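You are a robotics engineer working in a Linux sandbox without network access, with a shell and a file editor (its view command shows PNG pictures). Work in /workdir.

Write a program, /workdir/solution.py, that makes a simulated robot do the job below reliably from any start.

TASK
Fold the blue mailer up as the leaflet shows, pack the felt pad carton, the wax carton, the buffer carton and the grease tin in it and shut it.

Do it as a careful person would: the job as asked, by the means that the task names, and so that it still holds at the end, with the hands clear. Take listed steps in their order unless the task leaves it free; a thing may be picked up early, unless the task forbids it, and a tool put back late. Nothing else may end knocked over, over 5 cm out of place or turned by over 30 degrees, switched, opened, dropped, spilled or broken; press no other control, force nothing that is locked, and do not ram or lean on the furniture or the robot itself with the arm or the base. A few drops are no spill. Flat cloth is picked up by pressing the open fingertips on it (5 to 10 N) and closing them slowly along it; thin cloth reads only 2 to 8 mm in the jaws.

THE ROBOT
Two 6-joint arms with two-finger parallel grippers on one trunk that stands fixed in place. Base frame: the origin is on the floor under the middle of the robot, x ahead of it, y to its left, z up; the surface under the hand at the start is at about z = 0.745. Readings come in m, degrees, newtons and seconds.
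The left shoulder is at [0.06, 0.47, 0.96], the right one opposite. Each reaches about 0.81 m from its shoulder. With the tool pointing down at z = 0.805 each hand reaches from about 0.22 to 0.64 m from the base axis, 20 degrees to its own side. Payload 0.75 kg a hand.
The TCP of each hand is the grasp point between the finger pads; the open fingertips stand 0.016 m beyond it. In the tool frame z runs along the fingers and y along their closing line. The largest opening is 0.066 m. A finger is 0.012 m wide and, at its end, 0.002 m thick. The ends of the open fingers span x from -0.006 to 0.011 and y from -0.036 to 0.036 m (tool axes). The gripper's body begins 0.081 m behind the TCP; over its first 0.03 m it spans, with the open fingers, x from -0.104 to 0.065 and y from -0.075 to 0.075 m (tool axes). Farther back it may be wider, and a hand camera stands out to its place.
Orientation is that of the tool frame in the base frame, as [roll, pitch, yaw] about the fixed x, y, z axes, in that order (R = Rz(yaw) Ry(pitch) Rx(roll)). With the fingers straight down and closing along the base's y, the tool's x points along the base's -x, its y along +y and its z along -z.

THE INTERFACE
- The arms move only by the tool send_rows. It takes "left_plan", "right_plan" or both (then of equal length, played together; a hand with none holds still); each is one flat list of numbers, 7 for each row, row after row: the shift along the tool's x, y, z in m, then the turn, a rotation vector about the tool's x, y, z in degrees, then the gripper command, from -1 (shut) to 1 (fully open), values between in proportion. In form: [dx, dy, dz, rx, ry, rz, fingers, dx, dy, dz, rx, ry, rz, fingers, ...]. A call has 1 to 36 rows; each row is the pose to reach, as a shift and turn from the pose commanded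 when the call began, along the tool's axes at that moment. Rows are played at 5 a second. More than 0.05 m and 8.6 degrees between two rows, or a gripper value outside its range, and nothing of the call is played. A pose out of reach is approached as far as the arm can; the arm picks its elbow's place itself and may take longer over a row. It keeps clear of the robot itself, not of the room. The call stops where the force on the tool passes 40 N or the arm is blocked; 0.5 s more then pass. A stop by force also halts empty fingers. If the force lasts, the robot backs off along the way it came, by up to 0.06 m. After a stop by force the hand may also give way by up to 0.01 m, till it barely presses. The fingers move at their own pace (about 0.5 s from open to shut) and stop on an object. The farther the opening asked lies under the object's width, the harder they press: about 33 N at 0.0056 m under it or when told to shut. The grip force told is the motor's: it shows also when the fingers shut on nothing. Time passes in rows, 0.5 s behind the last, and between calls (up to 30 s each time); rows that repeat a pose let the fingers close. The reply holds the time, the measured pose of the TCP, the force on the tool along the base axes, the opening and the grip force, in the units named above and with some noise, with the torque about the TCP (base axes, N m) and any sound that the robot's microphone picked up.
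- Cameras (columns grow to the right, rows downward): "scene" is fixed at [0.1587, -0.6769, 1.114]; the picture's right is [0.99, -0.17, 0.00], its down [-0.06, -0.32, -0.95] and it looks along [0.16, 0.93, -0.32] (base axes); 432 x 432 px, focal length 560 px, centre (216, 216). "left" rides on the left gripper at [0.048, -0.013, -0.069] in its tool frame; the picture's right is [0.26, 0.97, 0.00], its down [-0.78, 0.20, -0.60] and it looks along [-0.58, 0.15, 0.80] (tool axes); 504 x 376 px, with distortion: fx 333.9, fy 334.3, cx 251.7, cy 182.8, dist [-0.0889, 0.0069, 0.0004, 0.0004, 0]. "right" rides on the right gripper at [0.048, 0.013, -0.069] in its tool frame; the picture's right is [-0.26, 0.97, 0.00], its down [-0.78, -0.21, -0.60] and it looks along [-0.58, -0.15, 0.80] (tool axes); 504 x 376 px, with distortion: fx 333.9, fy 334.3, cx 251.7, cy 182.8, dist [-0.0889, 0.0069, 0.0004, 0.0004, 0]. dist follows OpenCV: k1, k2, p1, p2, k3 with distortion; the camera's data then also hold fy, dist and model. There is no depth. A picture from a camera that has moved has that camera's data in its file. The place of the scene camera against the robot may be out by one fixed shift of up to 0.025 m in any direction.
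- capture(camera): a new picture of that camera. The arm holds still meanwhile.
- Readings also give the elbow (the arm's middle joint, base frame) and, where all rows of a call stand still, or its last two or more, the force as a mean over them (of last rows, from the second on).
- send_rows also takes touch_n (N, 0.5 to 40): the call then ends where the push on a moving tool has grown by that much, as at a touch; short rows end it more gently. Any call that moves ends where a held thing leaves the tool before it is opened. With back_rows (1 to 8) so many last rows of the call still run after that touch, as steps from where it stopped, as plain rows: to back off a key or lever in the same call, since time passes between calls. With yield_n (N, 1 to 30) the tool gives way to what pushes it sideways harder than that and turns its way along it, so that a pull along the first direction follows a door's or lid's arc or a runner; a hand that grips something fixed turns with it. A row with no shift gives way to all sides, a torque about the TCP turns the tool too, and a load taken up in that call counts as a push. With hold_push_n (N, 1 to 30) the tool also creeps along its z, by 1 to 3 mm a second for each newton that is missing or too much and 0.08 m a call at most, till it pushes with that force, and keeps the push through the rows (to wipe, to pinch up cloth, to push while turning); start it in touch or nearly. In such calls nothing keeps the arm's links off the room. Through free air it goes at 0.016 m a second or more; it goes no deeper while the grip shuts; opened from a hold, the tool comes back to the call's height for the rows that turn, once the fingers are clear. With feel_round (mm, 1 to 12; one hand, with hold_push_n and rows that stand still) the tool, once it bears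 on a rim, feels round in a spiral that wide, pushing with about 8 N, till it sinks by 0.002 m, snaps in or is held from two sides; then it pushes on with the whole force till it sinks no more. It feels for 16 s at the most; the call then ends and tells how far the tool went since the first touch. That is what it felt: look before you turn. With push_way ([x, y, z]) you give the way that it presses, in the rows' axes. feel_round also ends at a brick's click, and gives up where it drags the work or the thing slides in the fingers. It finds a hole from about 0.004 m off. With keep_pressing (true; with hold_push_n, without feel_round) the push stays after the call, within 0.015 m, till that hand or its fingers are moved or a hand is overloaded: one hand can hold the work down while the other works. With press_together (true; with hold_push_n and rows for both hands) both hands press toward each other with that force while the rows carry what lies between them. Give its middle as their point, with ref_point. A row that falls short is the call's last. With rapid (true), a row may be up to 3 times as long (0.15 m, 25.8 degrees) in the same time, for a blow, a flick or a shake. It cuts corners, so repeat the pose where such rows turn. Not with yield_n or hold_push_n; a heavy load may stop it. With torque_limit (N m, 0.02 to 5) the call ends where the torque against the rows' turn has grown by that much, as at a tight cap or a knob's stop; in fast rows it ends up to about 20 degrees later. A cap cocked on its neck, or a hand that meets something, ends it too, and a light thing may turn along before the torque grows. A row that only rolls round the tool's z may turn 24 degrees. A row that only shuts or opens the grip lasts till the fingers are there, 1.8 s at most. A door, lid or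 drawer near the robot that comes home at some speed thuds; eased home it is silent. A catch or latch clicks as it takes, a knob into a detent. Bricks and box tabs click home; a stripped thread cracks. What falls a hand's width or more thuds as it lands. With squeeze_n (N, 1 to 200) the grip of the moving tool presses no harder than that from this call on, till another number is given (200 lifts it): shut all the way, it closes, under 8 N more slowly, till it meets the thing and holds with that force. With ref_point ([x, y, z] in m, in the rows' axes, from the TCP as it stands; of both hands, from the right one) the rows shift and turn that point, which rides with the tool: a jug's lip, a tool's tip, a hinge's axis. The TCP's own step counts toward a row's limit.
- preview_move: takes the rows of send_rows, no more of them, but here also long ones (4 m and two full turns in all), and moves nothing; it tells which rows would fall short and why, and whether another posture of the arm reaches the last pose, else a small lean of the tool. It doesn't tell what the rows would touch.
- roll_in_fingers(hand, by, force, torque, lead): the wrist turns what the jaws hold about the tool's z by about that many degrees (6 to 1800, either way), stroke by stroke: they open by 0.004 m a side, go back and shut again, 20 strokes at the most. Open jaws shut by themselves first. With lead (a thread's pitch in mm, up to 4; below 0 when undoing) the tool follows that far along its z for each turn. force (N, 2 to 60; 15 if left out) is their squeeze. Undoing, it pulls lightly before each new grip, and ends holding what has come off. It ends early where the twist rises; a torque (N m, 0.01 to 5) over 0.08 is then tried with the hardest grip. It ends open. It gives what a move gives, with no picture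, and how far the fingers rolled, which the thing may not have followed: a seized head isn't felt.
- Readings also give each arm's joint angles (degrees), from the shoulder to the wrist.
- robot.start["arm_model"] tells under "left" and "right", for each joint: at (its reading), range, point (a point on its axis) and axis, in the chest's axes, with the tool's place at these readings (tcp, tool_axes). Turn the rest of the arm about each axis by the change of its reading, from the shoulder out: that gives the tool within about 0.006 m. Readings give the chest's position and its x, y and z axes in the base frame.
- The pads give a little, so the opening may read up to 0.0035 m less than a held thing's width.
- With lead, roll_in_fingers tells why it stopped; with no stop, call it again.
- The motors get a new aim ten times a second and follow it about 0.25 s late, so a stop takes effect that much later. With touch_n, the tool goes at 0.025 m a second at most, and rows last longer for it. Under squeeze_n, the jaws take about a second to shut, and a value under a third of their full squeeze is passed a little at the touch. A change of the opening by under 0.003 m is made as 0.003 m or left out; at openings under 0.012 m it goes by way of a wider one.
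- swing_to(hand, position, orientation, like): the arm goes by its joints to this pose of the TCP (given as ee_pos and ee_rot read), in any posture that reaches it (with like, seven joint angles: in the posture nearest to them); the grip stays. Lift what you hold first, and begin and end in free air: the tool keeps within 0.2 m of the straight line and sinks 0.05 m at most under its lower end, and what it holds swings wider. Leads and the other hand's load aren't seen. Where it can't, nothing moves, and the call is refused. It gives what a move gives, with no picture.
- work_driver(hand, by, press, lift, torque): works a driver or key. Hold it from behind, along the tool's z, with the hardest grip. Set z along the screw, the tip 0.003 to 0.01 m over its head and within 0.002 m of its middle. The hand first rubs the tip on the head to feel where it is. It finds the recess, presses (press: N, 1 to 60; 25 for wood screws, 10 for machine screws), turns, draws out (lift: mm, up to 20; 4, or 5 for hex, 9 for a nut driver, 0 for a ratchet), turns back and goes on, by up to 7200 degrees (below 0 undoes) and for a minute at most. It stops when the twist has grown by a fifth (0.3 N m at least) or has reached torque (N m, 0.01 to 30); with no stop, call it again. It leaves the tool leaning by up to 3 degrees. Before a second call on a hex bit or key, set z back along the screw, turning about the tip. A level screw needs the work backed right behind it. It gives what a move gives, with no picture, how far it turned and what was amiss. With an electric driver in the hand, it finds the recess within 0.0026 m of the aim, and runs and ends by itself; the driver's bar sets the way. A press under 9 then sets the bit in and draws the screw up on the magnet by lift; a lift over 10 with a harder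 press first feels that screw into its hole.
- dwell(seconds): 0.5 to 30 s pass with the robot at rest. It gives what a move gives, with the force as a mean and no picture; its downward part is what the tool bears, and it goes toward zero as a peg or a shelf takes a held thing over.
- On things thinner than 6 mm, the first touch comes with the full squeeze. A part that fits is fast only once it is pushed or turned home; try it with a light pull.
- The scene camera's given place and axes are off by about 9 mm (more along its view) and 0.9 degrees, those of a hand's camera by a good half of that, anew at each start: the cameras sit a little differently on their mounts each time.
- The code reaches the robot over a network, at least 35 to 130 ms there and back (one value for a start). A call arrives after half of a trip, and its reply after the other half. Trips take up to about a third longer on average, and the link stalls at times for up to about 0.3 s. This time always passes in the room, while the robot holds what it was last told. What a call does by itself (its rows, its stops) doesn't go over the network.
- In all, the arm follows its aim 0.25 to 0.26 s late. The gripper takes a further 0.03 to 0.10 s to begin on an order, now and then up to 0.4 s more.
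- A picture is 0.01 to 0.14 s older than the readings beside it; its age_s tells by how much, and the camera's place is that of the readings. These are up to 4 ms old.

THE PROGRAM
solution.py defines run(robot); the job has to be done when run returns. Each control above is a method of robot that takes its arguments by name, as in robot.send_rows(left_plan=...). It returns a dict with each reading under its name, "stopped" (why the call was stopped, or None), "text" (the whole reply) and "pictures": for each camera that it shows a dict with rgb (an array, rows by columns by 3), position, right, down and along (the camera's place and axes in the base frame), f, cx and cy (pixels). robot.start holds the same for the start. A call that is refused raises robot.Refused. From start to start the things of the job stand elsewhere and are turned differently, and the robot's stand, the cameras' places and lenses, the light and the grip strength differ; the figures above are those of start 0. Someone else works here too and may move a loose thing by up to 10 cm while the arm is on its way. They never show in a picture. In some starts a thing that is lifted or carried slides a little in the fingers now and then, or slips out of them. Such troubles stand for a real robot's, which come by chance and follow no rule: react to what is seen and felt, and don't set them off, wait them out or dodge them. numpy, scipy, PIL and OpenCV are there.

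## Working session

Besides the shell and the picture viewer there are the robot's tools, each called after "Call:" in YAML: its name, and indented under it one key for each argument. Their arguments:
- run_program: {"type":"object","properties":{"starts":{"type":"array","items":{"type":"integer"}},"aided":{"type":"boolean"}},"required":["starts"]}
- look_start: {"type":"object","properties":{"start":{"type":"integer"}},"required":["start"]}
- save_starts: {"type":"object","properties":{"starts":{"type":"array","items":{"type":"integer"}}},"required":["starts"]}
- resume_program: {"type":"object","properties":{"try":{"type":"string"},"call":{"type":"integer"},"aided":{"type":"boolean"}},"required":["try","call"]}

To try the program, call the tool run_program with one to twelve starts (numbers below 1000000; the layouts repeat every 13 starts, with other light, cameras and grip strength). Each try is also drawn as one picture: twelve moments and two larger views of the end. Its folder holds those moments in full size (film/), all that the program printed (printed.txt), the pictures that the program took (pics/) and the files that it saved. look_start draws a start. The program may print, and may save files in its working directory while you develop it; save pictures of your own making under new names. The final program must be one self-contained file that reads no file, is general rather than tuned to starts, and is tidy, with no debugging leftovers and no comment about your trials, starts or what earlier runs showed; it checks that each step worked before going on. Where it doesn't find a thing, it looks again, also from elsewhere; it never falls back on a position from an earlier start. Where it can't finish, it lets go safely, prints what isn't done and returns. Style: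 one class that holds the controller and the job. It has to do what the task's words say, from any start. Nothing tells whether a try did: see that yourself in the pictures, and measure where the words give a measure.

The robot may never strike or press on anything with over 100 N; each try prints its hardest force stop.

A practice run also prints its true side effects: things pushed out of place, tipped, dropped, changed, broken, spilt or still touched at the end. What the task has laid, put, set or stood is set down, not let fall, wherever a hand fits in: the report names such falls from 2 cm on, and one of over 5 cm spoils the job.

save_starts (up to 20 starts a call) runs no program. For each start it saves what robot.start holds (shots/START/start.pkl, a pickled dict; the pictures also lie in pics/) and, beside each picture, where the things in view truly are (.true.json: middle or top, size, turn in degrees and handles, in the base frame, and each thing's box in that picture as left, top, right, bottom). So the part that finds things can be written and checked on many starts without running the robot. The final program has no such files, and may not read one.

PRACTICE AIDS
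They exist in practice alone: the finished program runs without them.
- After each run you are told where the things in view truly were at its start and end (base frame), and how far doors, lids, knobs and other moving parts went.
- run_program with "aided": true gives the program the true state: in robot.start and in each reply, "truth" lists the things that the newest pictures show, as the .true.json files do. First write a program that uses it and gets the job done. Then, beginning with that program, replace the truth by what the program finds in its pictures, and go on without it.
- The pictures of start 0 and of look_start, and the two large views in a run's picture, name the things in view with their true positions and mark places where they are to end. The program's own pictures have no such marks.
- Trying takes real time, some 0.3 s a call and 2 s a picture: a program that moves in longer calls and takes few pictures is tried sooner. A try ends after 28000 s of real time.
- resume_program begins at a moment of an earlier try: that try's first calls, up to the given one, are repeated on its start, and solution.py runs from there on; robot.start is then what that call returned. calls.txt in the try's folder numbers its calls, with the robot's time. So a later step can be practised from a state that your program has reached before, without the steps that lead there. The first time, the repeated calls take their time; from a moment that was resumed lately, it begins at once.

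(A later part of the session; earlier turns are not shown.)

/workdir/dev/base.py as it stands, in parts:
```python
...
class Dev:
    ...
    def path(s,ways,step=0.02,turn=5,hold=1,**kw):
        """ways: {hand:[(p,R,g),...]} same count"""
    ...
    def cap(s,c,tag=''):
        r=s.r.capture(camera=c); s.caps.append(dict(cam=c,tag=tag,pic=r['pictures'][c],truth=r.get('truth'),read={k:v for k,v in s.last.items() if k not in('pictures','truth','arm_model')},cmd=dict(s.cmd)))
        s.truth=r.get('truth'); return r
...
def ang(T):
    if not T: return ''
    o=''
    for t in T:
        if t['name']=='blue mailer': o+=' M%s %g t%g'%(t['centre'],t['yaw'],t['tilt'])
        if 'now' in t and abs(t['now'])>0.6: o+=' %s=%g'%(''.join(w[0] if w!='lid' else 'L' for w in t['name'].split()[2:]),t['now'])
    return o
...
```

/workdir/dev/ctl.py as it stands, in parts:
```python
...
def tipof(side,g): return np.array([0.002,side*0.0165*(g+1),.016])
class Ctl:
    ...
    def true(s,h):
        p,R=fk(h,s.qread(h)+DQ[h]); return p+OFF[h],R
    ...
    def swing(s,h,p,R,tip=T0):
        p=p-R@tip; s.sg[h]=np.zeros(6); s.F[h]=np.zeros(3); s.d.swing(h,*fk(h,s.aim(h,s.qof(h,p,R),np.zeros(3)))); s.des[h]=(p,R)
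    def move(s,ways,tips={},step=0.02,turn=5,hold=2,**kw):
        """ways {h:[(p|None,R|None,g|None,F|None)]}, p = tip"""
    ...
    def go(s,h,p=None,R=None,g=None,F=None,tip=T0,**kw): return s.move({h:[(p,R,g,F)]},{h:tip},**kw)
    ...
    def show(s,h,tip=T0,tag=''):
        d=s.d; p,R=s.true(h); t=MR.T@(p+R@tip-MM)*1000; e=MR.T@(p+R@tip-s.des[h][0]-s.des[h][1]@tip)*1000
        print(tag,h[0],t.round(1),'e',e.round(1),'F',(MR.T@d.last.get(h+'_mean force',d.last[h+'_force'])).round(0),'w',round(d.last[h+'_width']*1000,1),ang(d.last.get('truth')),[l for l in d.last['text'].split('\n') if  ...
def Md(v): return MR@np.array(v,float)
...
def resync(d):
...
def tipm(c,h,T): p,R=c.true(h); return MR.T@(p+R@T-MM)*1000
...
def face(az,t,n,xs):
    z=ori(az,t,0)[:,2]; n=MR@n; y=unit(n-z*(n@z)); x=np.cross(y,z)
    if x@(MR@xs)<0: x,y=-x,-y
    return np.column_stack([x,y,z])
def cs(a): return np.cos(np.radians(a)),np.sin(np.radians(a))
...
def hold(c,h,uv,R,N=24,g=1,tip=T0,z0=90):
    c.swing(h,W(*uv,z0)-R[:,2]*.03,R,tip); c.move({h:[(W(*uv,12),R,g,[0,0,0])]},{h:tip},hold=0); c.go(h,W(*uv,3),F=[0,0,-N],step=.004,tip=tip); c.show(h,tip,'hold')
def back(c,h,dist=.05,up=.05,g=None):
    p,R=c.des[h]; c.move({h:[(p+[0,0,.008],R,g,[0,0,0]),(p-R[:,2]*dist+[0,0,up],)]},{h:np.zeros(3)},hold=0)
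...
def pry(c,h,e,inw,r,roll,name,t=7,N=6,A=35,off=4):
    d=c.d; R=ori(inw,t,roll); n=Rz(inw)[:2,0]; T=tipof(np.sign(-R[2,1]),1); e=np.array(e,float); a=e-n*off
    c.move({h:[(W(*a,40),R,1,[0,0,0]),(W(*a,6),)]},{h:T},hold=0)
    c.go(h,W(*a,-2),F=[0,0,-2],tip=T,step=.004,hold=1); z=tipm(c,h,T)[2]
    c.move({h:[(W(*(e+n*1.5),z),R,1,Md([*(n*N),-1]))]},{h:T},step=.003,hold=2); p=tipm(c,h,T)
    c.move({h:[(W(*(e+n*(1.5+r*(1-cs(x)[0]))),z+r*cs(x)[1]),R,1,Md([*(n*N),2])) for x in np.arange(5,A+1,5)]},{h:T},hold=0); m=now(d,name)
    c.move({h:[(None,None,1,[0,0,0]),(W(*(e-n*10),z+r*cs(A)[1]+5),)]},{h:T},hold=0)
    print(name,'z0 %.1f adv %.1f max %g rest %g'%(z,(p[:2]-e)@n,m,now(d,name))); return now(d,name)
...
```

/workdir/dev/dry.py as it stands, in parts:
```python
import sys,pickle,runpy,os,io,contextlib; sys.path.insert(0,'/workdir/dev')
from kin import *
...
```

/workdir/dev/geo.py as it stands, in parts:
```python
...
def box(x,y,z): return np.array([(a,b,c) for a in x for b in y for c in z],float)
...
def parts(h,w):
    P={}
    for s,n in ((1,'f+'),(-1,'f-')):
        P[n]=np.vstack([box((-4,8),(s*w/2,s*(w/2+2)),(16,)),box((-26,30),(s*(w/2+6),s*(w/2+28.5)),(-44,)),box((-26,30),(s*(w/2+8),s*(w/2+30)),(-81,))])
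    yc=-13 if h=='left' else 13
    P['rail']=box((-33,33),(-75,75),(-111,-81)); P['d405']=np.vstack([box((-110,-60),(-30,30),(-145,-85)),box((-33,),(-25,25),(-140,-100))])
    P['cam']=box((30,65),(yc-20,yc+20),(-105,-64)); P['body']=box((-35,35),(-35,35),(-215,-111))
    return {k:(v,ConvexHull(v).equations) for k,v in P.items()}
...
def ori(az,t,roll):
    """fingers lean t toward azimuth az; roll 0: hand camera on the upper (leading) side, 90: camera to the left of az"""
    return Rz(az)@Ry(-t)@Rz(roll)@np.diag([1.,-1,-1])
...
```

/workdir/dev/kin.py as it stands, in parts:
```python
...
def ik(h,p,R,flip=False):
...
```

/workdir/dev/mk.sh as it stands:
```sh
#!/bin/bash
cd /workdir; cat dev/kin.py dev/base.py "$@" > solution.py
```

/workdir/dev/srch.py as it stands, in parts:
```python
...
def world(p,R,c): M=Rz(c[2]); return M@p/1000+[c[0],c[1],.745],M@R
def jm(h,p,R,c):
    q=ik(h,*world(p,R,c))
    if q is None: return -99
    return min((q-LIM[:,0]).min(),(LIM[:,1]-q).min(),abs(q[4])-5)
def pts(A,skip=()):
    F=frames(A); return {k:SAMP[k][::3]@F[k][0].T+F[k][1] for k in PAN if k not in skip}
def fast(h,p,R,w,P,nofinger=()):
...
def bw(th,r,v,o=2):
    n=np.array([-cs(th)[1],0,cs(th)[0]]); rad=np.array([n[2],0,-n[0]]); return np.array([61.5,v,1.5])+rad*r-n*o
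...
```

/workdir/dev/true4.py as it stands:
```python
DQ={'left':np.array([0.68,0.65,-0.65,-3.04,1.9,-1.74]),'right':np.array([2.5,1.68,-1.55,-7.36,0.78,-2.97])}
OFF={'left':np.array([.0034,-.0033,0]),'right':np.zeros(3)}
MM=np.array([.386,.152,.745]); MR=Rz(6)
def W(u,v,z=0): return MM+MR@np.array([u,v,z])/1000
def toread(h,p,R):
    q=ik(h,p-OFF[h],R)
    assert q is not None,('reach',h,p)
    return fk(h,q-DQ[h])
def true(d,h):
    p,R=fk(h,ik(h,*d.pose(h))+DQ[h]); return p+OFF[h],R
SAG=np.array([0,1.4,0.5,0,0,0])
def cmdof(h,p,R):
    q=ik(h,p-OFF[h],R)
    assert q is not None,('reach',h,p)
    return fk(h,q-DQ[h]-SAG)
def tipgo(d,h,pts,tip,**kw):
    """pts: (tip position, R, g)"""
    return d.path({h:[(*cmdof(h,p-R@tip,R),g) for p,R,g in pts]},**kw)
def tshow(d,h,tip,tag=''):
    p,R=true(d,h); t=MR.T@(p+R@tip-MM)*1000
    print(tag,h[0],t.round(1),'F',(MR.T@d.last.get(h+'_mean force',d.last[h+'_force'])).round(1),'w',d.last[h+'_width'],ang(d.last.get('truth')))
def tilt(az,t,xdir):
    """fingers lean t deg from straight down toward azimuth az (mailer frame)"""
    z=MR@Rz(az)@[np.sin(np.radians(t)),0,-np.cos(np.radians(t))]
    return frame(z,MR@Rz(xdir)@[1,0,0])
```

```bash
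cd /workdir/dev; python3 - <<'E'
s=open('geo.py').read()
s=s.replace("P['d405']=np.vstack([box((-110,-60),(-30,30),(-145,-85)),box((-33,),(-25,25),(-140,-100))])","P['d405']=np.vstack([box((-102,),(-22,22),(-95,)),box((-112,),(-22,22),(-118,)),box((-63,),(-22,22),(-112,)),box((-72,),(-22,22),(-138,)),box((-33,),(-22,22),(-140,-112))])")
open('geo.py','w').write(s)
s=open('srch.py').read()
s=s.replace("def jm(h,p,R,c):\n    q=ik(h,*world(p,R,c))","def jm(h,p,R,c,flip=False):\n    q=ik(h,*world(p,R,c),flip)")
open('srch.py','w').write(s)
E
cat > /tmp/s1.py <<'E'
import sys; sys.path.insert(0,'/workdir/dev')
from srch import *
CS=((.386,.152,6),(.33,.32,20),(.29,.26,-10),(.4,.27,15),(.33,.11,15))
def rep(th,az,t,roll,r,v,w=66,flip=False):
    R=ori(az,t,roll); T=np.array([2,SGN*w/2,16]); p=bw(th,r,v)-R@T
    P=pts(dict(bw=th,lbe=5)); o=set()
    for k in ('lbe','lw','lid','flap','low','liw','base'):
        cl,nm=fast('left',p,R,w,{k:P[k]})
        if cl<8: o.add('%s=%.0f'%(nm,cl))
    print(th,az,t,roll,r,v,w,*sorted(o),'|',[round(jm('left',p,R,c,flip)) for c in CS],ik('left',*world(p,R,CS[0]),flip))
SGN=np.sign(ori(-100,64,180)[0,1])
for a in [(5,-90,56,95,58,85),(30,-95,62,120,62,80),(60,-100,64,150,62,80),(75,-105,64,165,62,80),(90,-110,64,180,60,80),(95,-120,62,180,60,80),(100,-130,58,180,60,80),(100,-140,56,180,60,80),(105,-150,54,180,60,80),(110,-160,52,180,60,80),(120,-165,46,180,58,78),(135,-170,36,180,58,75),(150,-170,28,180,58,70)]: rep(*a,flip=True)
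print()
for a in [(50,-110,62,200,58,80),(60,-115,62,200,58,80),(70,-125,60,210,58,80),(80,-135,58,220,58,75),(90,-145,52,230,58,70),(105,-150,45,240,58,60),(120,-150,38,240,58,50),(150,-150,25,240,58,50)]: rep(*a,w=0)
E
python3 /tmp/s1.py
```

```text
5 -90 56 95 58 85 66 table:rail=-33 | [20, 26, 21, 22, 26] [   4.   50.  101. -100.  -56.  -51.]
30 -95 62 120 62 80 66 table:rail=-20 | [21, 28, 23, 23, 28] [   3.   49.  102. -101.  -64.  -27.]
60 -100 64 150 62 80 66 lbe:f-=7 lid:f+=-5 lw:f+=-12 | [27, 34, 26, 29, 35] [   4.   43.  107. -104.  -68.    3.]
75 -105 64 165 62 80 66 lid:f+=-3 lw:f+=-2 | [30, 33, 24, 31, 37] [   4.   40.  108. -108.  -70.   19.]
90 -110 64 180 60 80 66 lid:f+=1 lw:f+=6 | [31, 31, 22, 29, 39] [   5.   39.  108. -112.  -73.   34.]
95 -120 62 180 60 80 66 lid:f+=1 lw:f+=8 | [27, 28, 18, 24, 38] [   6.   41.  101. -121.  -78.   36.]
100 -130 58 180 60 80 66 lid:f+=1 | [23, 27, 16, 21, 38] [   8.   42.   95. -130.  -82.   38.]
100 -140 56 180 60 80 66 lid:f+=0 | [17, 23, 13, 16, 32] [  10.   45.   87. -137.  -88.   38.]
105 -150 54 180 60 80 66 lid:f+=0 lw:f-=6 | [11, 21, 11, 12, 28] [  12.   48.   81. -143.  -94.   36.]
110 -160 52 180 60 80 66 lbe:f-=5 lid:f+=-0 | [7, 18, 10, 9, 23] [  15.   50.   75. -149.  -98.   33.]
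120 -165 46 180 58 78 66 lbe:f-=4 lid:f+=0 | [11, 15, 7, 14, 27] [  17.   47.   78. -153.  -94.   31.]
135 -170 36 180 58 75 66 lbe:f-=2 lid:f+=-0 | [16, 11, 4, 12, 25] [  21.   42.   85. -159.  -84.   29.]
150 -170 28 180 58 70 66 lbe:f-=1 lid:f+=0 | [14, 11, 4, 11, 22] [  24.   37.   93. -161.  -73.   31.]

50 -110 62 200 58 80 0 lbe:f-=-5 lid:f+=-4 lw:f+=-8 | [22, 32, 25, 24, 32] [   5.   48.   89.   65.   75. -116.]
60 -115 62 200 58 80 0 lbe:f-=-5 lid:f-=-4 lw:rail=-7 | [21, 32, 25, 24, 32] [   6.   49.   87.   61.   79. -116.]
70 -125 60 210 58 80 0 lbe:f-=-2 lid:f-=-5 lw:f-=-10 | [20, 32, 25, 23, 31] [   8.   50.   80.   54.   85. -105.]
80 -135 58 220 58 75 0 lbe:f-=1 lid:f-=-1 lw:rail=-10 | [18, 32, 25, 22, 30] [ 11.  52.  74.  48.  91. -95.]
90 -145 52 230 58 70 0 lid:f-=1 lw:f-=3 | [18, 35, 28, 24, 30] [ 14.  52.  70.  41.  93. -86.]
105 -150 45 240 58 60 0 lid:f-=1 | [22, 39, 33, 28, 32] [ 19.  48.  73.  35.  89. -76.]
120 -150 38 240 58 50 0 lid:f-=2 | [26, 44, 38, 33, 35] [ 22.  44.  80.  32.  80. -74.]
150 -150 25 240 58 50 0 lid:f-=3 | [33, 47, 46, 39, 39] [ 28.  37.  92.  25.  65. -70.]
```

```bash
cd /workdir; cat >> dev/ctl.py <<'E'
def wall(s,th,r,v,o=2):
    n=np.array([-s*cs(th)[1],0,cs(th)[0]]); rad=np.array([s*cs(th)[0],0,cs(th)[1]]); return n,rad,W(*(np.array([s*61.5,v,1.5])+rad*r-n*o))
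def rehome(c,h,dz=.04):
    """after a resume: make the commanded pose known"""
    p,R=c.true(h); c.swing(h,p+[0,0,dz],R,np.zeros(3))
def fork(c,s,A,name):
    d=c.d; h='left'
    for k in range(3):
        if pry(c,h,(s*90,157.3),-90,57,-90,name,N=6,A=35)>5: break
        resync(d)
    resync(d)
    def Rf(th): n,rad,_=wall(s,th,0,0); return face(-90-s*np.interp(th,[0,45,90,135],[0,5,10,0]),np.interp(th,[0,40],[56,64]),n,rad)
    R=Rf(0); T=tipof(np.sign(-R[2,1]),1)
    c.go(h,W(s*100,190,90),tip=T); c.swing(h,W(s*105,180,70),R,T); c.go(h,W(s*105,165,6),tip=T,hold=0); c.go(h,W(s*105,165,-2),F=[0,0,-2],tip=T,step=.004); z=tipm(c,h,T)[2]
    c.move({h:[(W(s*p[0],*p[1:]),R,1,[0,0,0]) for p in ((105,160,z+2),(108,120,z+2),(112,100,z+3),(116,78,z+7))]},{h:T},step=.008,hold=0); c.show(h,T,'in')
    c.move({h:[(wall(s,a,np.interp(a,[10,40],[58,72 if s>0 else 58]),75)[2],Rf(a)) for a in range(10,A+1,5)]},{h:T},hold=0); c.show(h,T,A)
    c.move({h:[(wall(s,a,72 if s>0 else 58,75)[2],Rf(a)) for a in np.linspace(A-10,A*.5-12,6)]},{h:T},hold=0)
    p,R=c.des[h]; c.go(h,p-R[:,2]*.11,tip=np.zeros(3)); c.show(h,T,'rest')
E
cat > dev/e17.py <<'E'
def exp(d):
    np.set_printoptions(suppress=True)
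    c=Ctl(d); h='left'; d.cap('scene'); resync(d); rehome(c,'left'); rehome(c,'right')
    c.swing(h,W(-90,165,130),ori(-90,7,-90))
    hold(c,'right',(22,-55),ori(70,38,0),N=20,g=-1); d.cap('scene'); resync(d)
    fork(c,-1,90,'left front ear'); d.cap('scene'); resync(d)
    R=ori(0,24,180); T=np.array([-.004,0,.016])
    p,Q=c.des[h]; c.go(h,p+[0,0,.06],tip=np.zeros(3)); c.swing(h,W(-128,35,90),R,T); c.go(h,wall(-1,30,60,35,6)[2],tip=T)
    def way(a):
        n,rad,p=wall(-1,a,55,35); f=max(0,min(a-42,.45*a+7.5))*.39/57.3/.055
        return (p,R,1,Md(n*f))
    a0=30
    for A in (60,90,120,135,145,155):
        c.move({h:[way(a) for a in range(a0+5,A+1,5)]},{h:T},hold=2); c.show(h,T,A); a0=A
    d.cap('scene')
    c.move({h:[way(a)[:3]+(way(a)[3]*max(0,a-80)/150,) for a in range(150,64,-5)]},{h:T},hold=1); c.show(h,T,'rest')
    c.go(h,W(-100,35,120),tip=T); back(c,'right',.08,.08); d.cap('scene'); print(ang(d.truth))
E
dev/mk.sh dev/true4.py dev/ctl.py dev/e17.py; python3 dev/dry.py 4; tail -2 runs/032_start4/calls.txt
```

```text
dry ok
36 64.7 s capture
37 66.9 s send_rows
```

Call:
resume_program:
  try: "032_start4"
  call: 37
  aided: true

```text
start 4: the program crashed; ended at 78 s after 9 calls; force stops 0; side effects: spares box lid is still touched; spares box left back ear is still touched; spares box right side is still touched; picture: runs/033_start4/film.png
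truly, at the start (base frame, m): blue mailer middle [0.386, 0.152, 0.746], turned -84.0 degrees; felt pad carton middle [0.424, -0.345, 0.763], turned -169.0 degrees; blue mailer inside top [0.389, 0.152, 0.748], turned -84.0 degrees; wax carton middle [0.411, -0.278, 0.763], turned -169.0 degrees; buffer carton middle [0.398, -0.213, 0.763], turned -169.0 degrees; grease tin middle [0.343, -0.153, 0.763], turned -169.0 degrees; blue mailer front wall middle [0.292, 0.143, 0.746], turned to 0.0 degrees (shut 90.0, open 0.0); blue mailer right front ear middle [0.306, 0.016, 0.746], turned to -0.0 degrees (shut 90.0, open 0.0); blue mailer right outer wall middle [0.399, 0.017, 0.746], turned to 0.0 degrees (shut 90.0, open 0.0); blue mailer right wall top middle [0.402, -0.019, 0.746], turned to 0.0 degrees (shut 90.0, open 0.0); blue mailer back wall middle [0.479, 0.161, 0.746], turned to -0.0 degrees (shut 90.0, open 0.0); spares board middle [0.405, -0.249, 0.749], turned -169.0 degrees; blue mailer right back ear middle [0.49, 0.034, 0.746], turned to 0.0 degrees (shut 90.0, open 0.0); blue mailer left front ear middle [0.281, 0.27, 0.746], turned to -0.0 degrees (shut 90.0, open 0.0); blue mailer right inner wall middle [0.406, -0.054, 0.746], turned to 0.0 degrees (shut 90.0, open 0.0); blue mailer left outer wall middle [0.372, 0.287, 0.746], turned to 0.0 degrees (shut 90.0, open 0.0)
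truly, at the end (base frame, m): blue mailer middle [0.269, 0.152, 0.746], turned -33.0 degrees; felt pad carton middle [0.424, -0.345, 0.763], turned -169.0 degrees; blue mailer inside top [0.271, 0.155, 0.748], turned -33.0 degrees; wax carton middle [0.411, -0.279, 0.763], turned -169.0 degrees; buffer carton middle [0.398, -0.214, 0.763], turned -169.0 degrees; grease tin middle [0.344, -0.153, 0.763], turned -169.0 degrees; blue mailer right outer wall middle [0.383, 0.077, 0.746], turned to -0.0 degrees (shut 90.0, open 0.0); blue mailer right wall top middle [0.413, 0.058, 0.747], turned to 0.4 degrees (shut 90.0, open 0.0); blue mailer left lid wing middle [0.186, 0.231, 0.866], turned to -31.1 degrees (shut 90.0, open 0.0); blue mailer right inner wall middle [0.442, 0.038, 0.747], turned to -0.0 degrees (shut 90.0, open 0.0); blue mailer right back ear middle [0.405, 0.128, 0.777], turned to -11.2 degrees (shut 90.0, open 0.0); blue mailer left back ear middle [0.196, 0.27, 0.779], turned to -21.5 degrees (shut 90.0, open 0.0); blue mailer right front ear middle [0.325, 0.005, 0.747], turned to 1.1 degrees (shut 90.0, open 0.0); blue mailer right lid wing middle [0.372, 0.097, 0.861], turned to -1.7 degrees (shut 90.0, open 0.0); blue mailer lid middle [0.275, 0.16, 0.86], turned to 2.5 degrees (shut 90.0, open 0.0); blue mailer left outer wall middle [0.155, 0.226, 0.746], turned to -0.0 degrees (shut 90.0, open 0.0)
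truly, parts that move: blue mailer front wall turns from 90 (shut) to 0 (open) degrees: 0 at the start, 0 to 0.4 on the way, 0 at the end; blue mailer right front ear turns from 90 (shut) to 0 (open) degrees: -0 at the start, -0 to 2.3 on the way, 1.1 at the end; blue mailer right outer wall turns from 90 (shut) to 0 (open) degrees: 0 at the start, 0 to 2.3 on the way, -0 at the end; blue mailer right wall top turns from 90 (shut) to 0 (open) degrees: 0 at the start, 0 to 0.5 on the way, 0.4 at the end; blue mailer back wall turns from 90 (shut) to 0 (open) degrees: -0 at the start, -0 to 148.5 on the way, 91.6 at the end; blue mailer right back ear turns from 90 (shut) to 0 (open) degrees: 0 at the start, -11.2 to 0 on the way, -11.2 at the end; blue mailer left front ear turns from 90 (shut) to 0 (open) degrees: -0 at the start, -0 to -0 on the way, 0 at the end; blue mailer right inner wall turns from 90 (shut) to 0 (open) degrees: 0 at the start, 0 to 0 on the way, -0 at the end
hold r [ 20.6 -57.4   1.8] e [-1.4 -2.4 -1.2] F [-6. -7. 23.] w 0.0  M[0.269, 0.152, 0.746] -33 t0 lLw=-31.1 rbe=-11.2 L=1.1 rfe=1.1 rLw=-1.7 lbe=-9.1 bw=91.6 
Traceback (most recent call last):
  File "solution.py", line 101, in run
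    try: exp(d)
         ~~~^^^
  File "solution.py", line 256, in exp
    fork(c,-1,90,'left front ear'); d.cap('scene'); resync(d)
    ~~~~^^^^^^^^^^^^^^^^^^^^^^^^^^
  File "solution.py", line 241, in fork
    if pry(c,h,(s*90,157.3),-90,57,-90,name,N=6,A=35)>5: break
       ~~~^^^^^^^^^^^^^^^^^^^^^^^^^^^^^^^^^^^^^^^^^^^
  File "solution.py", line 225, in pry
    c.move({h:[(W(*a,40),R,1,[0,0,0]),(W(*a,6),)]},{h:T},hold=0)
    ~~~~~~^^^^^^^^^^^^^^^^^^^^^^^^^^^^^^^^^^^^^^^^^^^^^^^^^^^^^^
  File "solution.py", line 176, in move
    return d.path(rows,step=0.049,turn=8.5,hold=hold,**kw)
           ~~~~~~^^^^^^^^^^^^^^^^^^^^^^^^^^^^^^^^^^^^^^^^^
  File "solution.py", line 74, in path
    if sh: raise RuntimeError(sh)
           ^^^^^^^^^^^^^^^^^^^^^^
RuntimeError: ["left hand out of reach, approached as far as the arm can: row 7 (row 7: the arm would meet the robot's body; short by 0.009 m and 2.0 degrees)"]
```

View /workdir/runs/033_start4/film.png

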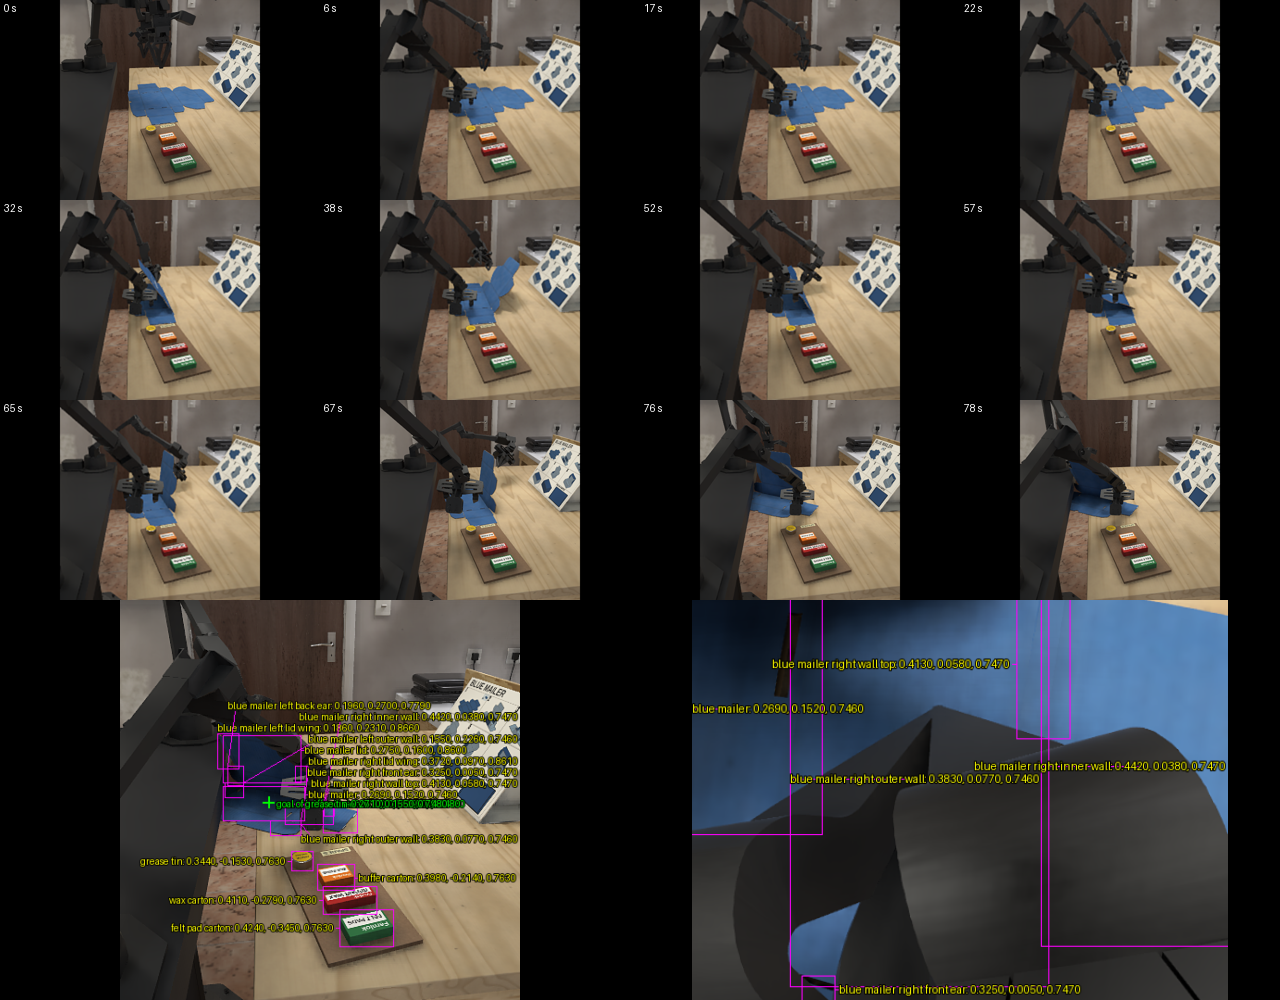

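```bash
cd /workdir; cat >> dev/ctl.py <<'E'
def via(c,h,pts,R=None,g=None):
    """straight lines of the tip through mailer-frame points; the turn to R is made on the last leg"""
    c.move({h:[(W(*p),R if i==len(pts)-1 else None,g,[0,0,0]) for i,p in enumerate(pts)]},step=.04,turn=8,hold=0)
E
sed -i "s/    c.swing(h,W(-90,165,130),ori(-90,7,-90))/    via(c,h,[(150,260,150),(0,290,150)]); c.swing(h,W(-90,220,130),ori(-90,7,-90))/" dev/e17.py; dev/mk.sh dev/true4.py dev/ctl.py dev/e17.py; python3 dev/dry.py 4
```

```text
dry ok
```

Call:
resume_program:
  try: "032_start4"
  call: 37
  aided: true

```text
start 4: the program crashed; ended at 99 s after 23 calls; force stops 0; side effects: spares box is still touched; picture: runs/034_start4/film.png
truly, at the start (base frame, m): blue mailer middle [0.386, 0.152, 0.746], turned -84.0 degrees; felt pad carton middle [0.424, -0.345, 0.763], turned -169.0 degrees; blue mailer inside top [0.389, 0.152, 0.748], turned -84.0 degrees; wax carton middle [0.411, -0.278, 0.763], turned -169.0 degrees; buffer carton middle [0.398, -0.213, 0.763], turned -169.0 degrees; grease tin middle [0.343, -0.153, 0.763], turned -169.0 degrees; blue mailer front wall middle [0.292, 0.143, 0.746], turned to 0.0 degrees (shut 90.0, open 0.0); blue mailer right front ear middle [0.306, 0.016, 0.746], turned to -0.0 degrees (shut 90.0, open 0.0); blue mailer right outer wall middle [0.399, 0.017, 0.746], turned to 0.0 degrees (shut 90.0, open 0.0); blue mailer right wall top middle [0.402, -0.019, 0.746], turned to 0.0 degrees (shut 90.0, open 0.0); blue mailer back wall middle [0.479, 0.161, 0.746], turned to -0.0 degrees (shut 90.0, open 0.0); spares board middle [0.405, -0.249, 0.749], turned -169.0 degrees; blue mailer right back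 ear middle [0.49, 0.034, 0.746], turned to 0.0 degrees (shut 90.0, open 0.0); blue mailer left front ear middle [0.281, 0.27, 0.746], turned to -0.0 degrees (shut 90.0, open 0.0); blue mailer right inner wall middle [0.406, -0.054, 0.746], turned to 0.0 degrees (shut 90.0, open 0.0); blue mailer left outer wall middle [0.372, 0.287, 0.746], turned to 0.0 degrees (shut 90.0, open 0.0)
truly, at the end (base frame, m): blue mailer middle [0.37, 0.138, 0.746], turned -81.0 degrees; felt pad carton middle [0.424, -0.345, 0.763], turned -169.0 degrees; blue mailer inside top [0.374, 0.139, 0.748], turned -81.0 degrees; wax carton middle [0.411, -0.279, 0.763], turned -169.0 degrees; buffer carton middle [0.398, -0.214, 0.763], turned -169.0 degrees; grease tin middle [0.344, -0.153, 0.763], turned -169.0 degrees; blue mailer left front ear middle [0.259, 0.249, 0.755], turned to 16.9 degrees (shut 90.0, open 0.0); blue mailer right outer wall middle [0.391, 0.004, 0.747], turned to 0.0 degrees (shut 90.0, open 0.0); blue mailer right back ear middle [0.461, 0.024, 0.776], turned to -11.2 degrees (shut 90.0, open 0.0); blue mailer back wall middle [0.437, 0.149, 0.779], turned to 79.2 degrees (shut 90.0, open 0.0); blue mailer right wall top middle [0.396, -0.031, 0.747], turned to 0.3 degrees (shut 90.0, open 0.0); blue mailer left wall top middle [0.344, 0.308, 0.747], turned to 0.9 degrees (shut 90.0, open 0.0); blue mailer left outer wall middle [0.349, 0.273, 0.747], turned to 0.0 degrees (shut 90.0, open 0.0); blue mailer left inner wall middle [0.339, 0.343, 0.748], turned to 0.8 degrees (shut 90.0, open 0.0); blue mailer right front ear middle [0.298, -0.002, 0.747], turned to 1.2 degrees (shut 90.0, open 0.0); blue mailer front wall middle [0.277, 0.124, 0.747], turned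 to 0.0 degrees (shut 90.0, open 0.0)
truly, parts that move: blue mailer front wall turns from 90 (shut) to 0 (open) degrees: 0 at the start, 0 to 0 on the way, 0 at the end; blue mailer right front ear turns from 90 (shut) to 0 (open) degrees: -0 at the start, -0 to 1.2 on the way, 1.2 at the end; blue mailer right outer wall turns from 90 (shut) to 0 (open) degrees: 0 at the start, 0 to 0 on the way, 0 at the end; blue mailer right wall top turns from 90 (shut) to 0 (open) degrees: 0 at the start, 0 to 0.3 on the way, 0.3 at the end; blue mailer back wall turns from 90 (shut) to 0 (open) degrees: -0 at the start, -0 to 83.2 on the way, 79.2 at the end; blue mailer right back ear turns from 90 (shut) to 0 (open) degrees: 0 at the start, -11.2 to 0 on the way, -11.2 at the end; blue mailer left front ear turns from 90 (shut) to 0 (open) degrees: -0 at the start, -0 to 40.3 on the way, 16.9 at the end; blue mailer right inner wall turns from 90 (shut) to 0 (open) degrees: 0 at the start, 0 to 0 on the way, 0 at the end
hold r [ 19.8 -57.5   2.2] e [-2.2 -2.5 -0.8] F [-4. -5. 23.] w 0.0  M[0.37, 0.139, 0.746] -82 t0 rbe=-11.2 bw=79.3 rfe=1.2 rLw=-1.8 liw=0.8 
left front ear z0 -0.5 adv -4.1 max 4.8 rest 4.8
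left front ear z0 -0.4 adv -6.8 max 40.3 rest 16.9
Traceback (most recent call last):
  File "solution.py", line 101, in run
    try: exp(d)
         ~~~^^^
  File "solution.py", line 259, in exp
    fork(c,-1,90,'left front ear'); d.cap('scene'); resync(d)
    ~~~~^^^^^^^^^^^^^^^^^^^^^^^^^^
  File "solution.py", line 246, in fork
    c.go(h,W(s*100,190,90),tip=T); c.swing(h,W(s*105,180,70),R,T); c.go(h,W(s*105,165,6),tip=T,hold=0); c.go(h,W(s*105,165,-2),F=[0,0,-2],tip=T,step=.004); z=tipm(c,h,T)[2]
                                                                                                        ~~~~^^^^^^^^^^^^^^^^^^^^^^^^^^^^^^^^^^^^^^^^^^^^^^
  File "solution.py", line 177, in go
    def go(s,h,p=None,R=None,g=None,F=None,tip=T0,**kw): return s.move({h:[(p,R,g,F)]},{h:tip},**kw)
                                                                ~~~~~~^^^^^^^^^^^^^^^^^^^^^^^^^^^^^^
  File "solution.py", line 176, in move
    return d.path(rows,step=0.049,turn=8.5,hold=hold,**kw)
           ~~~~~~^^^^^^^^^^^^^^^^^^^^^^^^^^^^^^^^^^^^^^^^^
  File "solution.py", line 74, in path
    if sh: raise RuntimeError(sh)
           ^^^^^^^^^^^^^^^^^^^^^^
RuntimeError: ["left hand out of reach, approached as far as the arm can: row 2 (row 2: the arm would meet the robot's body; short by 0.006 m and 0.0 degrees)"]
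```

```bash
cd /workdir; python3 - <<'E'
s=open('dev/e17.py').read()
s=s.replace("    hold(c,'right',(22,-55),ori(70,38,0),N=20,g=-1); d.cap('scene'); resync(d)\n","""    hold(c,'right',(15,-30),ori(70,40,0),N=12,g=-1); c.go('right',W(60,-15,3),step=.008); c.go('right',W(60,-15,25),F=[0,0,0]); d.cap('scene'); resync(d)
    c.go('right',W(22,-45,12)); c.go('right',W(22,-45,3),F=[0,0,-20],step=.004); c.show('right'); d.cap('scene'); resync(d)
""")
open('dev/e17.py','w').write(s)
E
dev/mk.sh dev/true4.py dev/ctl.py dev/e17.py; python3 dev/dry.py 4
```

```text
Traceback (most recent call last):
  File "/workdir/dev/dry.py", line 21, in <module>
    with contextlib.redirect_stdout(io.StringIO()): runpy.run_path('/workdir/solution.py')['run'](Fake(int(sys.argv[1])))
                                                    ~~~~~~~~~~~~~~~~~~~~~~~~~~~~~~~~~~~~~~~~~~~~~^^^^^^^^^^^^^^^^^^^^^^^^
  File "/workdir/solution.py", line 101, in run
    try: exp(d)
         ~~~^^^
  File "/workdir/solution.py", line 258, in exp
    hold(c,'right',(15,-30),ori(70,40,0),N=12,g=-1); c.go('right',W(60,-15,3),step=.008); c.go('right',W(60,-15,25),F=[0,0,0]); d.cap('scene'); resync(d)
                                                     ~~~~^^^^^^^^^^^^^^^^^^^^^^^^^^^^^^^
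  File "/workdir/solution.py", line 177, in go
    def go(s,h,p=None,R=None,g=None,F=None,tip=T0,**kw): return s.move({h:[(p,R,g,F)]},{h:tip},**kw)
                                                                ~~~~~~^^^^^^^^^^^^^^^^^^^^^^^^^^^^^^
  File "/workdir/solution.py", line 171, in move
    a=k/m; Rk=R0@Rot.from_rotvec(rv*a).as_matrix(); pk=p0+(p-p0)*a-Rk@tips.get(h,T0); q=s.qof(h,pk,Rk)
                                                                                        ~~~~~^^^^^^^^^
  File "/workdir/solution.py", line 153, in qof
    assert np.all((q>LIM[:,0])&(q<LIM[:,1])),('limit',h,q)
           ~~~~~~^^^^^^^^^^^^^^^^^^^^^^^^^^^
AssertionError: ('limit', 'right', array([ 53.48388901,  72.93531617,  32.31818676,  22.89590614,
        39.24847759, 144.27156271]))
```

```bash
cd /workdir/dev; python3 - <<'E'
from geo import *
for z in (.748,.77,.81,.86):
  o=[]
  for t in (0,10,20,30,40,50,60):
    R=ori(0,t,0); best=0
    for r in np.arange(.4,.85,.002):
        q=ik('right',np.array([.06+r,-.47,z])-R[:,2]*.016,R)
        if q is not None and q[1]<68.5 and q[2]>8: best=r
    o.append(round(best,3))
  print(z,o)
E
cd ..; sed -i "s/hold(c,'right',(15,-30),ori(70,40,0),N=12,g=-1); c.go('right',W(60,-15,3),step=.008); c.go('right',W(60,-15,25)/hold(c,'right',(0,-50),ori(60,45,0),N=12,g=-1); c.go('right',W(45,-45,3),step=.008); c.go('right',W(45,-45,25)/; s/W(22,-45,12)/W(22,-60,12)/; s/W(22,-45,3)/W(22,-60,3)/" dev/e17.py; dev/mk.sh dev/true4.py dev/ctl.py dev/e17.py; python3 dev/dry.py 4
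```

```text
0.748 [np.float64(0.596), np.float64(0.632), np.float64(0.668), np.float64(0.698), np.float64(0.722), np.float64(0.736), np.float64(0.742)]
0.77 [np.float64(0.598), np.float64(0.636), np.float64(0.67), np.float64(0.702), np.float64(0.728), np.float64(0.746), np.float64(0.754)]
0.81 [np.float64(0.6), np.float64(0.638), np.float64(0.674), np.float64(0.708), np.float64(0.736), np.float64(0.758), np.float64(0.772)]
0.86 [np.float64(0.594), np.float64(0.632), np.float64(0.67), np.float64(0.706), np.float64(0.738), np.float64(0.766), np.float64(0.784)]
dry ok
```

Call:
resume_program:
  try: "032_start4"
  call: 37
  aided: true

```text
start 4: the program ran to its end; ended at 125 s after 35 calls; force stops 1, the hardest at 40 N; side effects: spares box is still touched; spares box front is still touched; picture: runs/035_start4/film.png
truly, at the start (base frame, m): blue mailer middle [0.386, 0.152, 0.746], turned -84.0 degrees; felt pad carton middle [0.424, -0.345, 0.763], turned -169.0 degrees; blue mailer inside top [0.389, 0.152, 0.748], turned -84.0 degrees; wax carton middle [0.411, -0.278, 0.763], turned -169.0 degrees; buffer carton middle [0.398, -0.213, 0.763], turned -169.0 degrees; grease tin middle [0.343, -0.153, 0.763], turned -169.0 degrees; blue mailer front wall middle [0.292, 0.143, 0.746], turned to 0.0 degrees (shut 90.0, open 0.0); blue mailer right front ear middle [0.306, 0.016, 0.746], turned to -0.0 degrees (shut 90.0, open 0.0); blue mailer right outer wall middle [0.399, 0.017, 0.746], turned to 0.0 degrees (shut 90.0, open 0.0); blue mailer right wall top middle [0.402, -0.019, 0.746], turned to 0.0 degrees (shut 90.0, open 0.0); blue mailer back wall middle [0.479, 0.161, 0.746], turned to -0.0 degrees (shut 90.0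, open 0.0); spares board middle [0.405, -0.249, 0.749], turned -169.0 degrees; blue mailer right back ear middle [0.49, 0.034, 0.746], turned to 0.0 degrees (shut 90.0, open 0.0); blue mailer left front ear middle [0.281, 0.27, 0.746], turned to -0.0 degrees (shut 90.0, open 0.0); blue mailer right inner wall middle [0.406, -0.054, 0.746], turned to 0.0 degrees (shut 90.0, open 0.0); blue mailer left outer wall middle [0.372, 0.287, 0.746], turned to 0.0 degrees (shut 90.0, open 0.0)
truly, at the end (base frame, m): blue mailer middle [0.44, 0.149, 0.747], turned -93.0 degrees; felt pad carton middle [0.424, -0.345, 0.763], turned -169.0 degrees; blue mailer inside top [0.444, 0.149, 0.749], turned -93.0 degrees; wax carton middle [0.411, -0.279, 0.763], turned -169.0 degrees; buffer carton middle [0.398, -0.214, 0.763], turned -169.0 degrees; grease tin middle [0.344, -0.153, 0.763], turned -169.0 degrees; blue mailer front wall middle [0.363, 0.154, 0.776], turned to 61.1 degrees (shut 90.0, open 0.0); blue mailer right outer wall middle [0.432, 0.013, 0.747], turned to 0.1 degrees (shut 90.0, open 0.0); blue mailer right back ear middle [0.506, 0.018, 0.775], turned to -11.2 degrees (shut 90.0, open 0.0); blue mailer back wall middle [0.509, 0.145, 0.778], turned to 76.4 degrees (shut 90.0, open 0.0); blue mailer right wall top middle [0.43, -0.023, 0.747], turned to 0.3 degrees (shut 90.0, open 0.0); blue mailer right front ear middle [0.356, 0.026, 0.775], turned to -0.8 degrees (shut 90.0, open 0.0); blue mailer right inner wall middle [0.427, -0.058, 0.748], turned to 0.0 degrees (shut 90.0, open 0.0); blue mailer right lid wing middle [0.526, 0.028, 0.868], turned to -1.7 degrees (shut 90.0, open 0.0); blue mailer lid middle [0.532, 0.144, 0.868], turned to -0.1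 degrees (shut 90.0, open 0.0); blue mailer left back ear middle [0.52, 0.272, 0.776], turned to -9.0 degrees (shut 90.0, open 0.0)
truly, parts that move: blue mailer front wall turns from 90 (shut) to 0 (open) degrees: 0 at the start, 0 to 70.7 on the way, 61.1 at the end; blue mailer right front ear turns from 90 (shut) to 0 (open) degrees: -0 at the start, -0.8 to 1.2 on the way, -0.8 at the end; blue mailer right outer wall turns from 90 (shut) to 0 (open) degrees: 0 at the start, 0 to 1.6 on the way, 0.1 at the end; blue mailer right wall top turns from 90 (shut) to 0 (open) degrees: 0 at the start, 0 to 0.3 on the way, 0.3 at the end; blue mailer back wall turns from 90 (shut) to 0 (open) degrees: -0 at the start, -0 to 83.2 on the way, 76.4 at the end; blue mailer right back ear turns from 90 (shut) to 0 (open) degrees: 0 at the start, -11.2 to 0 on the way, -11.2 at the end; blue mailer left front ear turns from 90 (shut) to 0 (open) degrees: -0 at the start, -0 to 31.5 on the way, 12.3 at the end; blue mailer right inner wall turns from 90 (shut) to 0 (open) degrees: 0 at the start, 0 to 0 on the way, 0 at the end
hold r [ -0.  -50.1   3.7] e [-0.  -0.1  0.7] F [-6. -7. 18.] w 0.0  M[0.37, 0.139, 0.746] -82 t0 bw=82.8 rbe=-11.2 rfe=1.2 rLw=-1.7 liw=0.8 
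 r [ 19.  -60.7   2.2] e [-3.  -0.7 -0.8] F [-12. -10.  28.] w 0.0  M[0.396, 0.159, 0.746] -81 t0 rbe=-11.2 bw=77.6 rfe=1.1 rLw=-1.7 
left front ear z0 -0.8 adv -5.7 max 5.4 rest 5.4
in l [-119.6   86.4    2.2] e [-3.6  8.4 -5.4] F [-4. 11. -9.] w 66.0  M[0.393, 0.157, 0.746] -78 t0 lfe=31.5 rbe=-11.2 bw=77.4 fw=6.7 rfe=1.1 rLw=-1.7 
90 l [-76.7  76.9  53.1] e [-13.2   1.9  -6.4] F [-9.  5.  4.] w 66.0  M[0.403, 0.156, 0.749] -80 t2 lfe=12.4 row=1.6 rbe=-11.2 bw=77.3 rfe=1.1 fw=68.8 liw=0.8 lbe=-9.1 
rest l [-119.   171.2   81.6] e [-1.5 -1.2 -0.4] F [ 4. -1. -7.] w 65.9  M[0.404, 0.156, 0.746] -80 t0 row=0.7 rbe=-11.2 bw=77.3 lfe=12.4 rfe=1.1 fw=33.9 rLw=-1.7 
60 l [-93.2  37.6  46.7] e [-2.5  2.6 -1.4] F [-5.  3. -4.] w 66.0  M[0.404, 0.156, 0.746] -80 t0 fw=58.8 row=0.7 rbe=-11.2 bw=77.3 lfe=12.4 rfe=1.1 rLw=-1.7 
90 l [-62.5  42.1  55.4] e [ 1.   7.1 -1.1] F [-10.  10.   4.] w 66.0  M[0.414, 0.157, 0.746] -86 t0 fw=70.7 rbe=-11.2 bw=77.2 lfe=12.4 rLw=-1.7 
STOPPED stopped in row 8 (left hand): the force on the tool passed its limit at 40 N (the readings are from after the stop); the commanded pose is now the measured one
 M[0.439, 0.149, 0.747] -93 t1 fw=61.3 rbe=-11.2 bw=76.4 rfe=-0.8 rLw=-1.7 lbe=-9
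```

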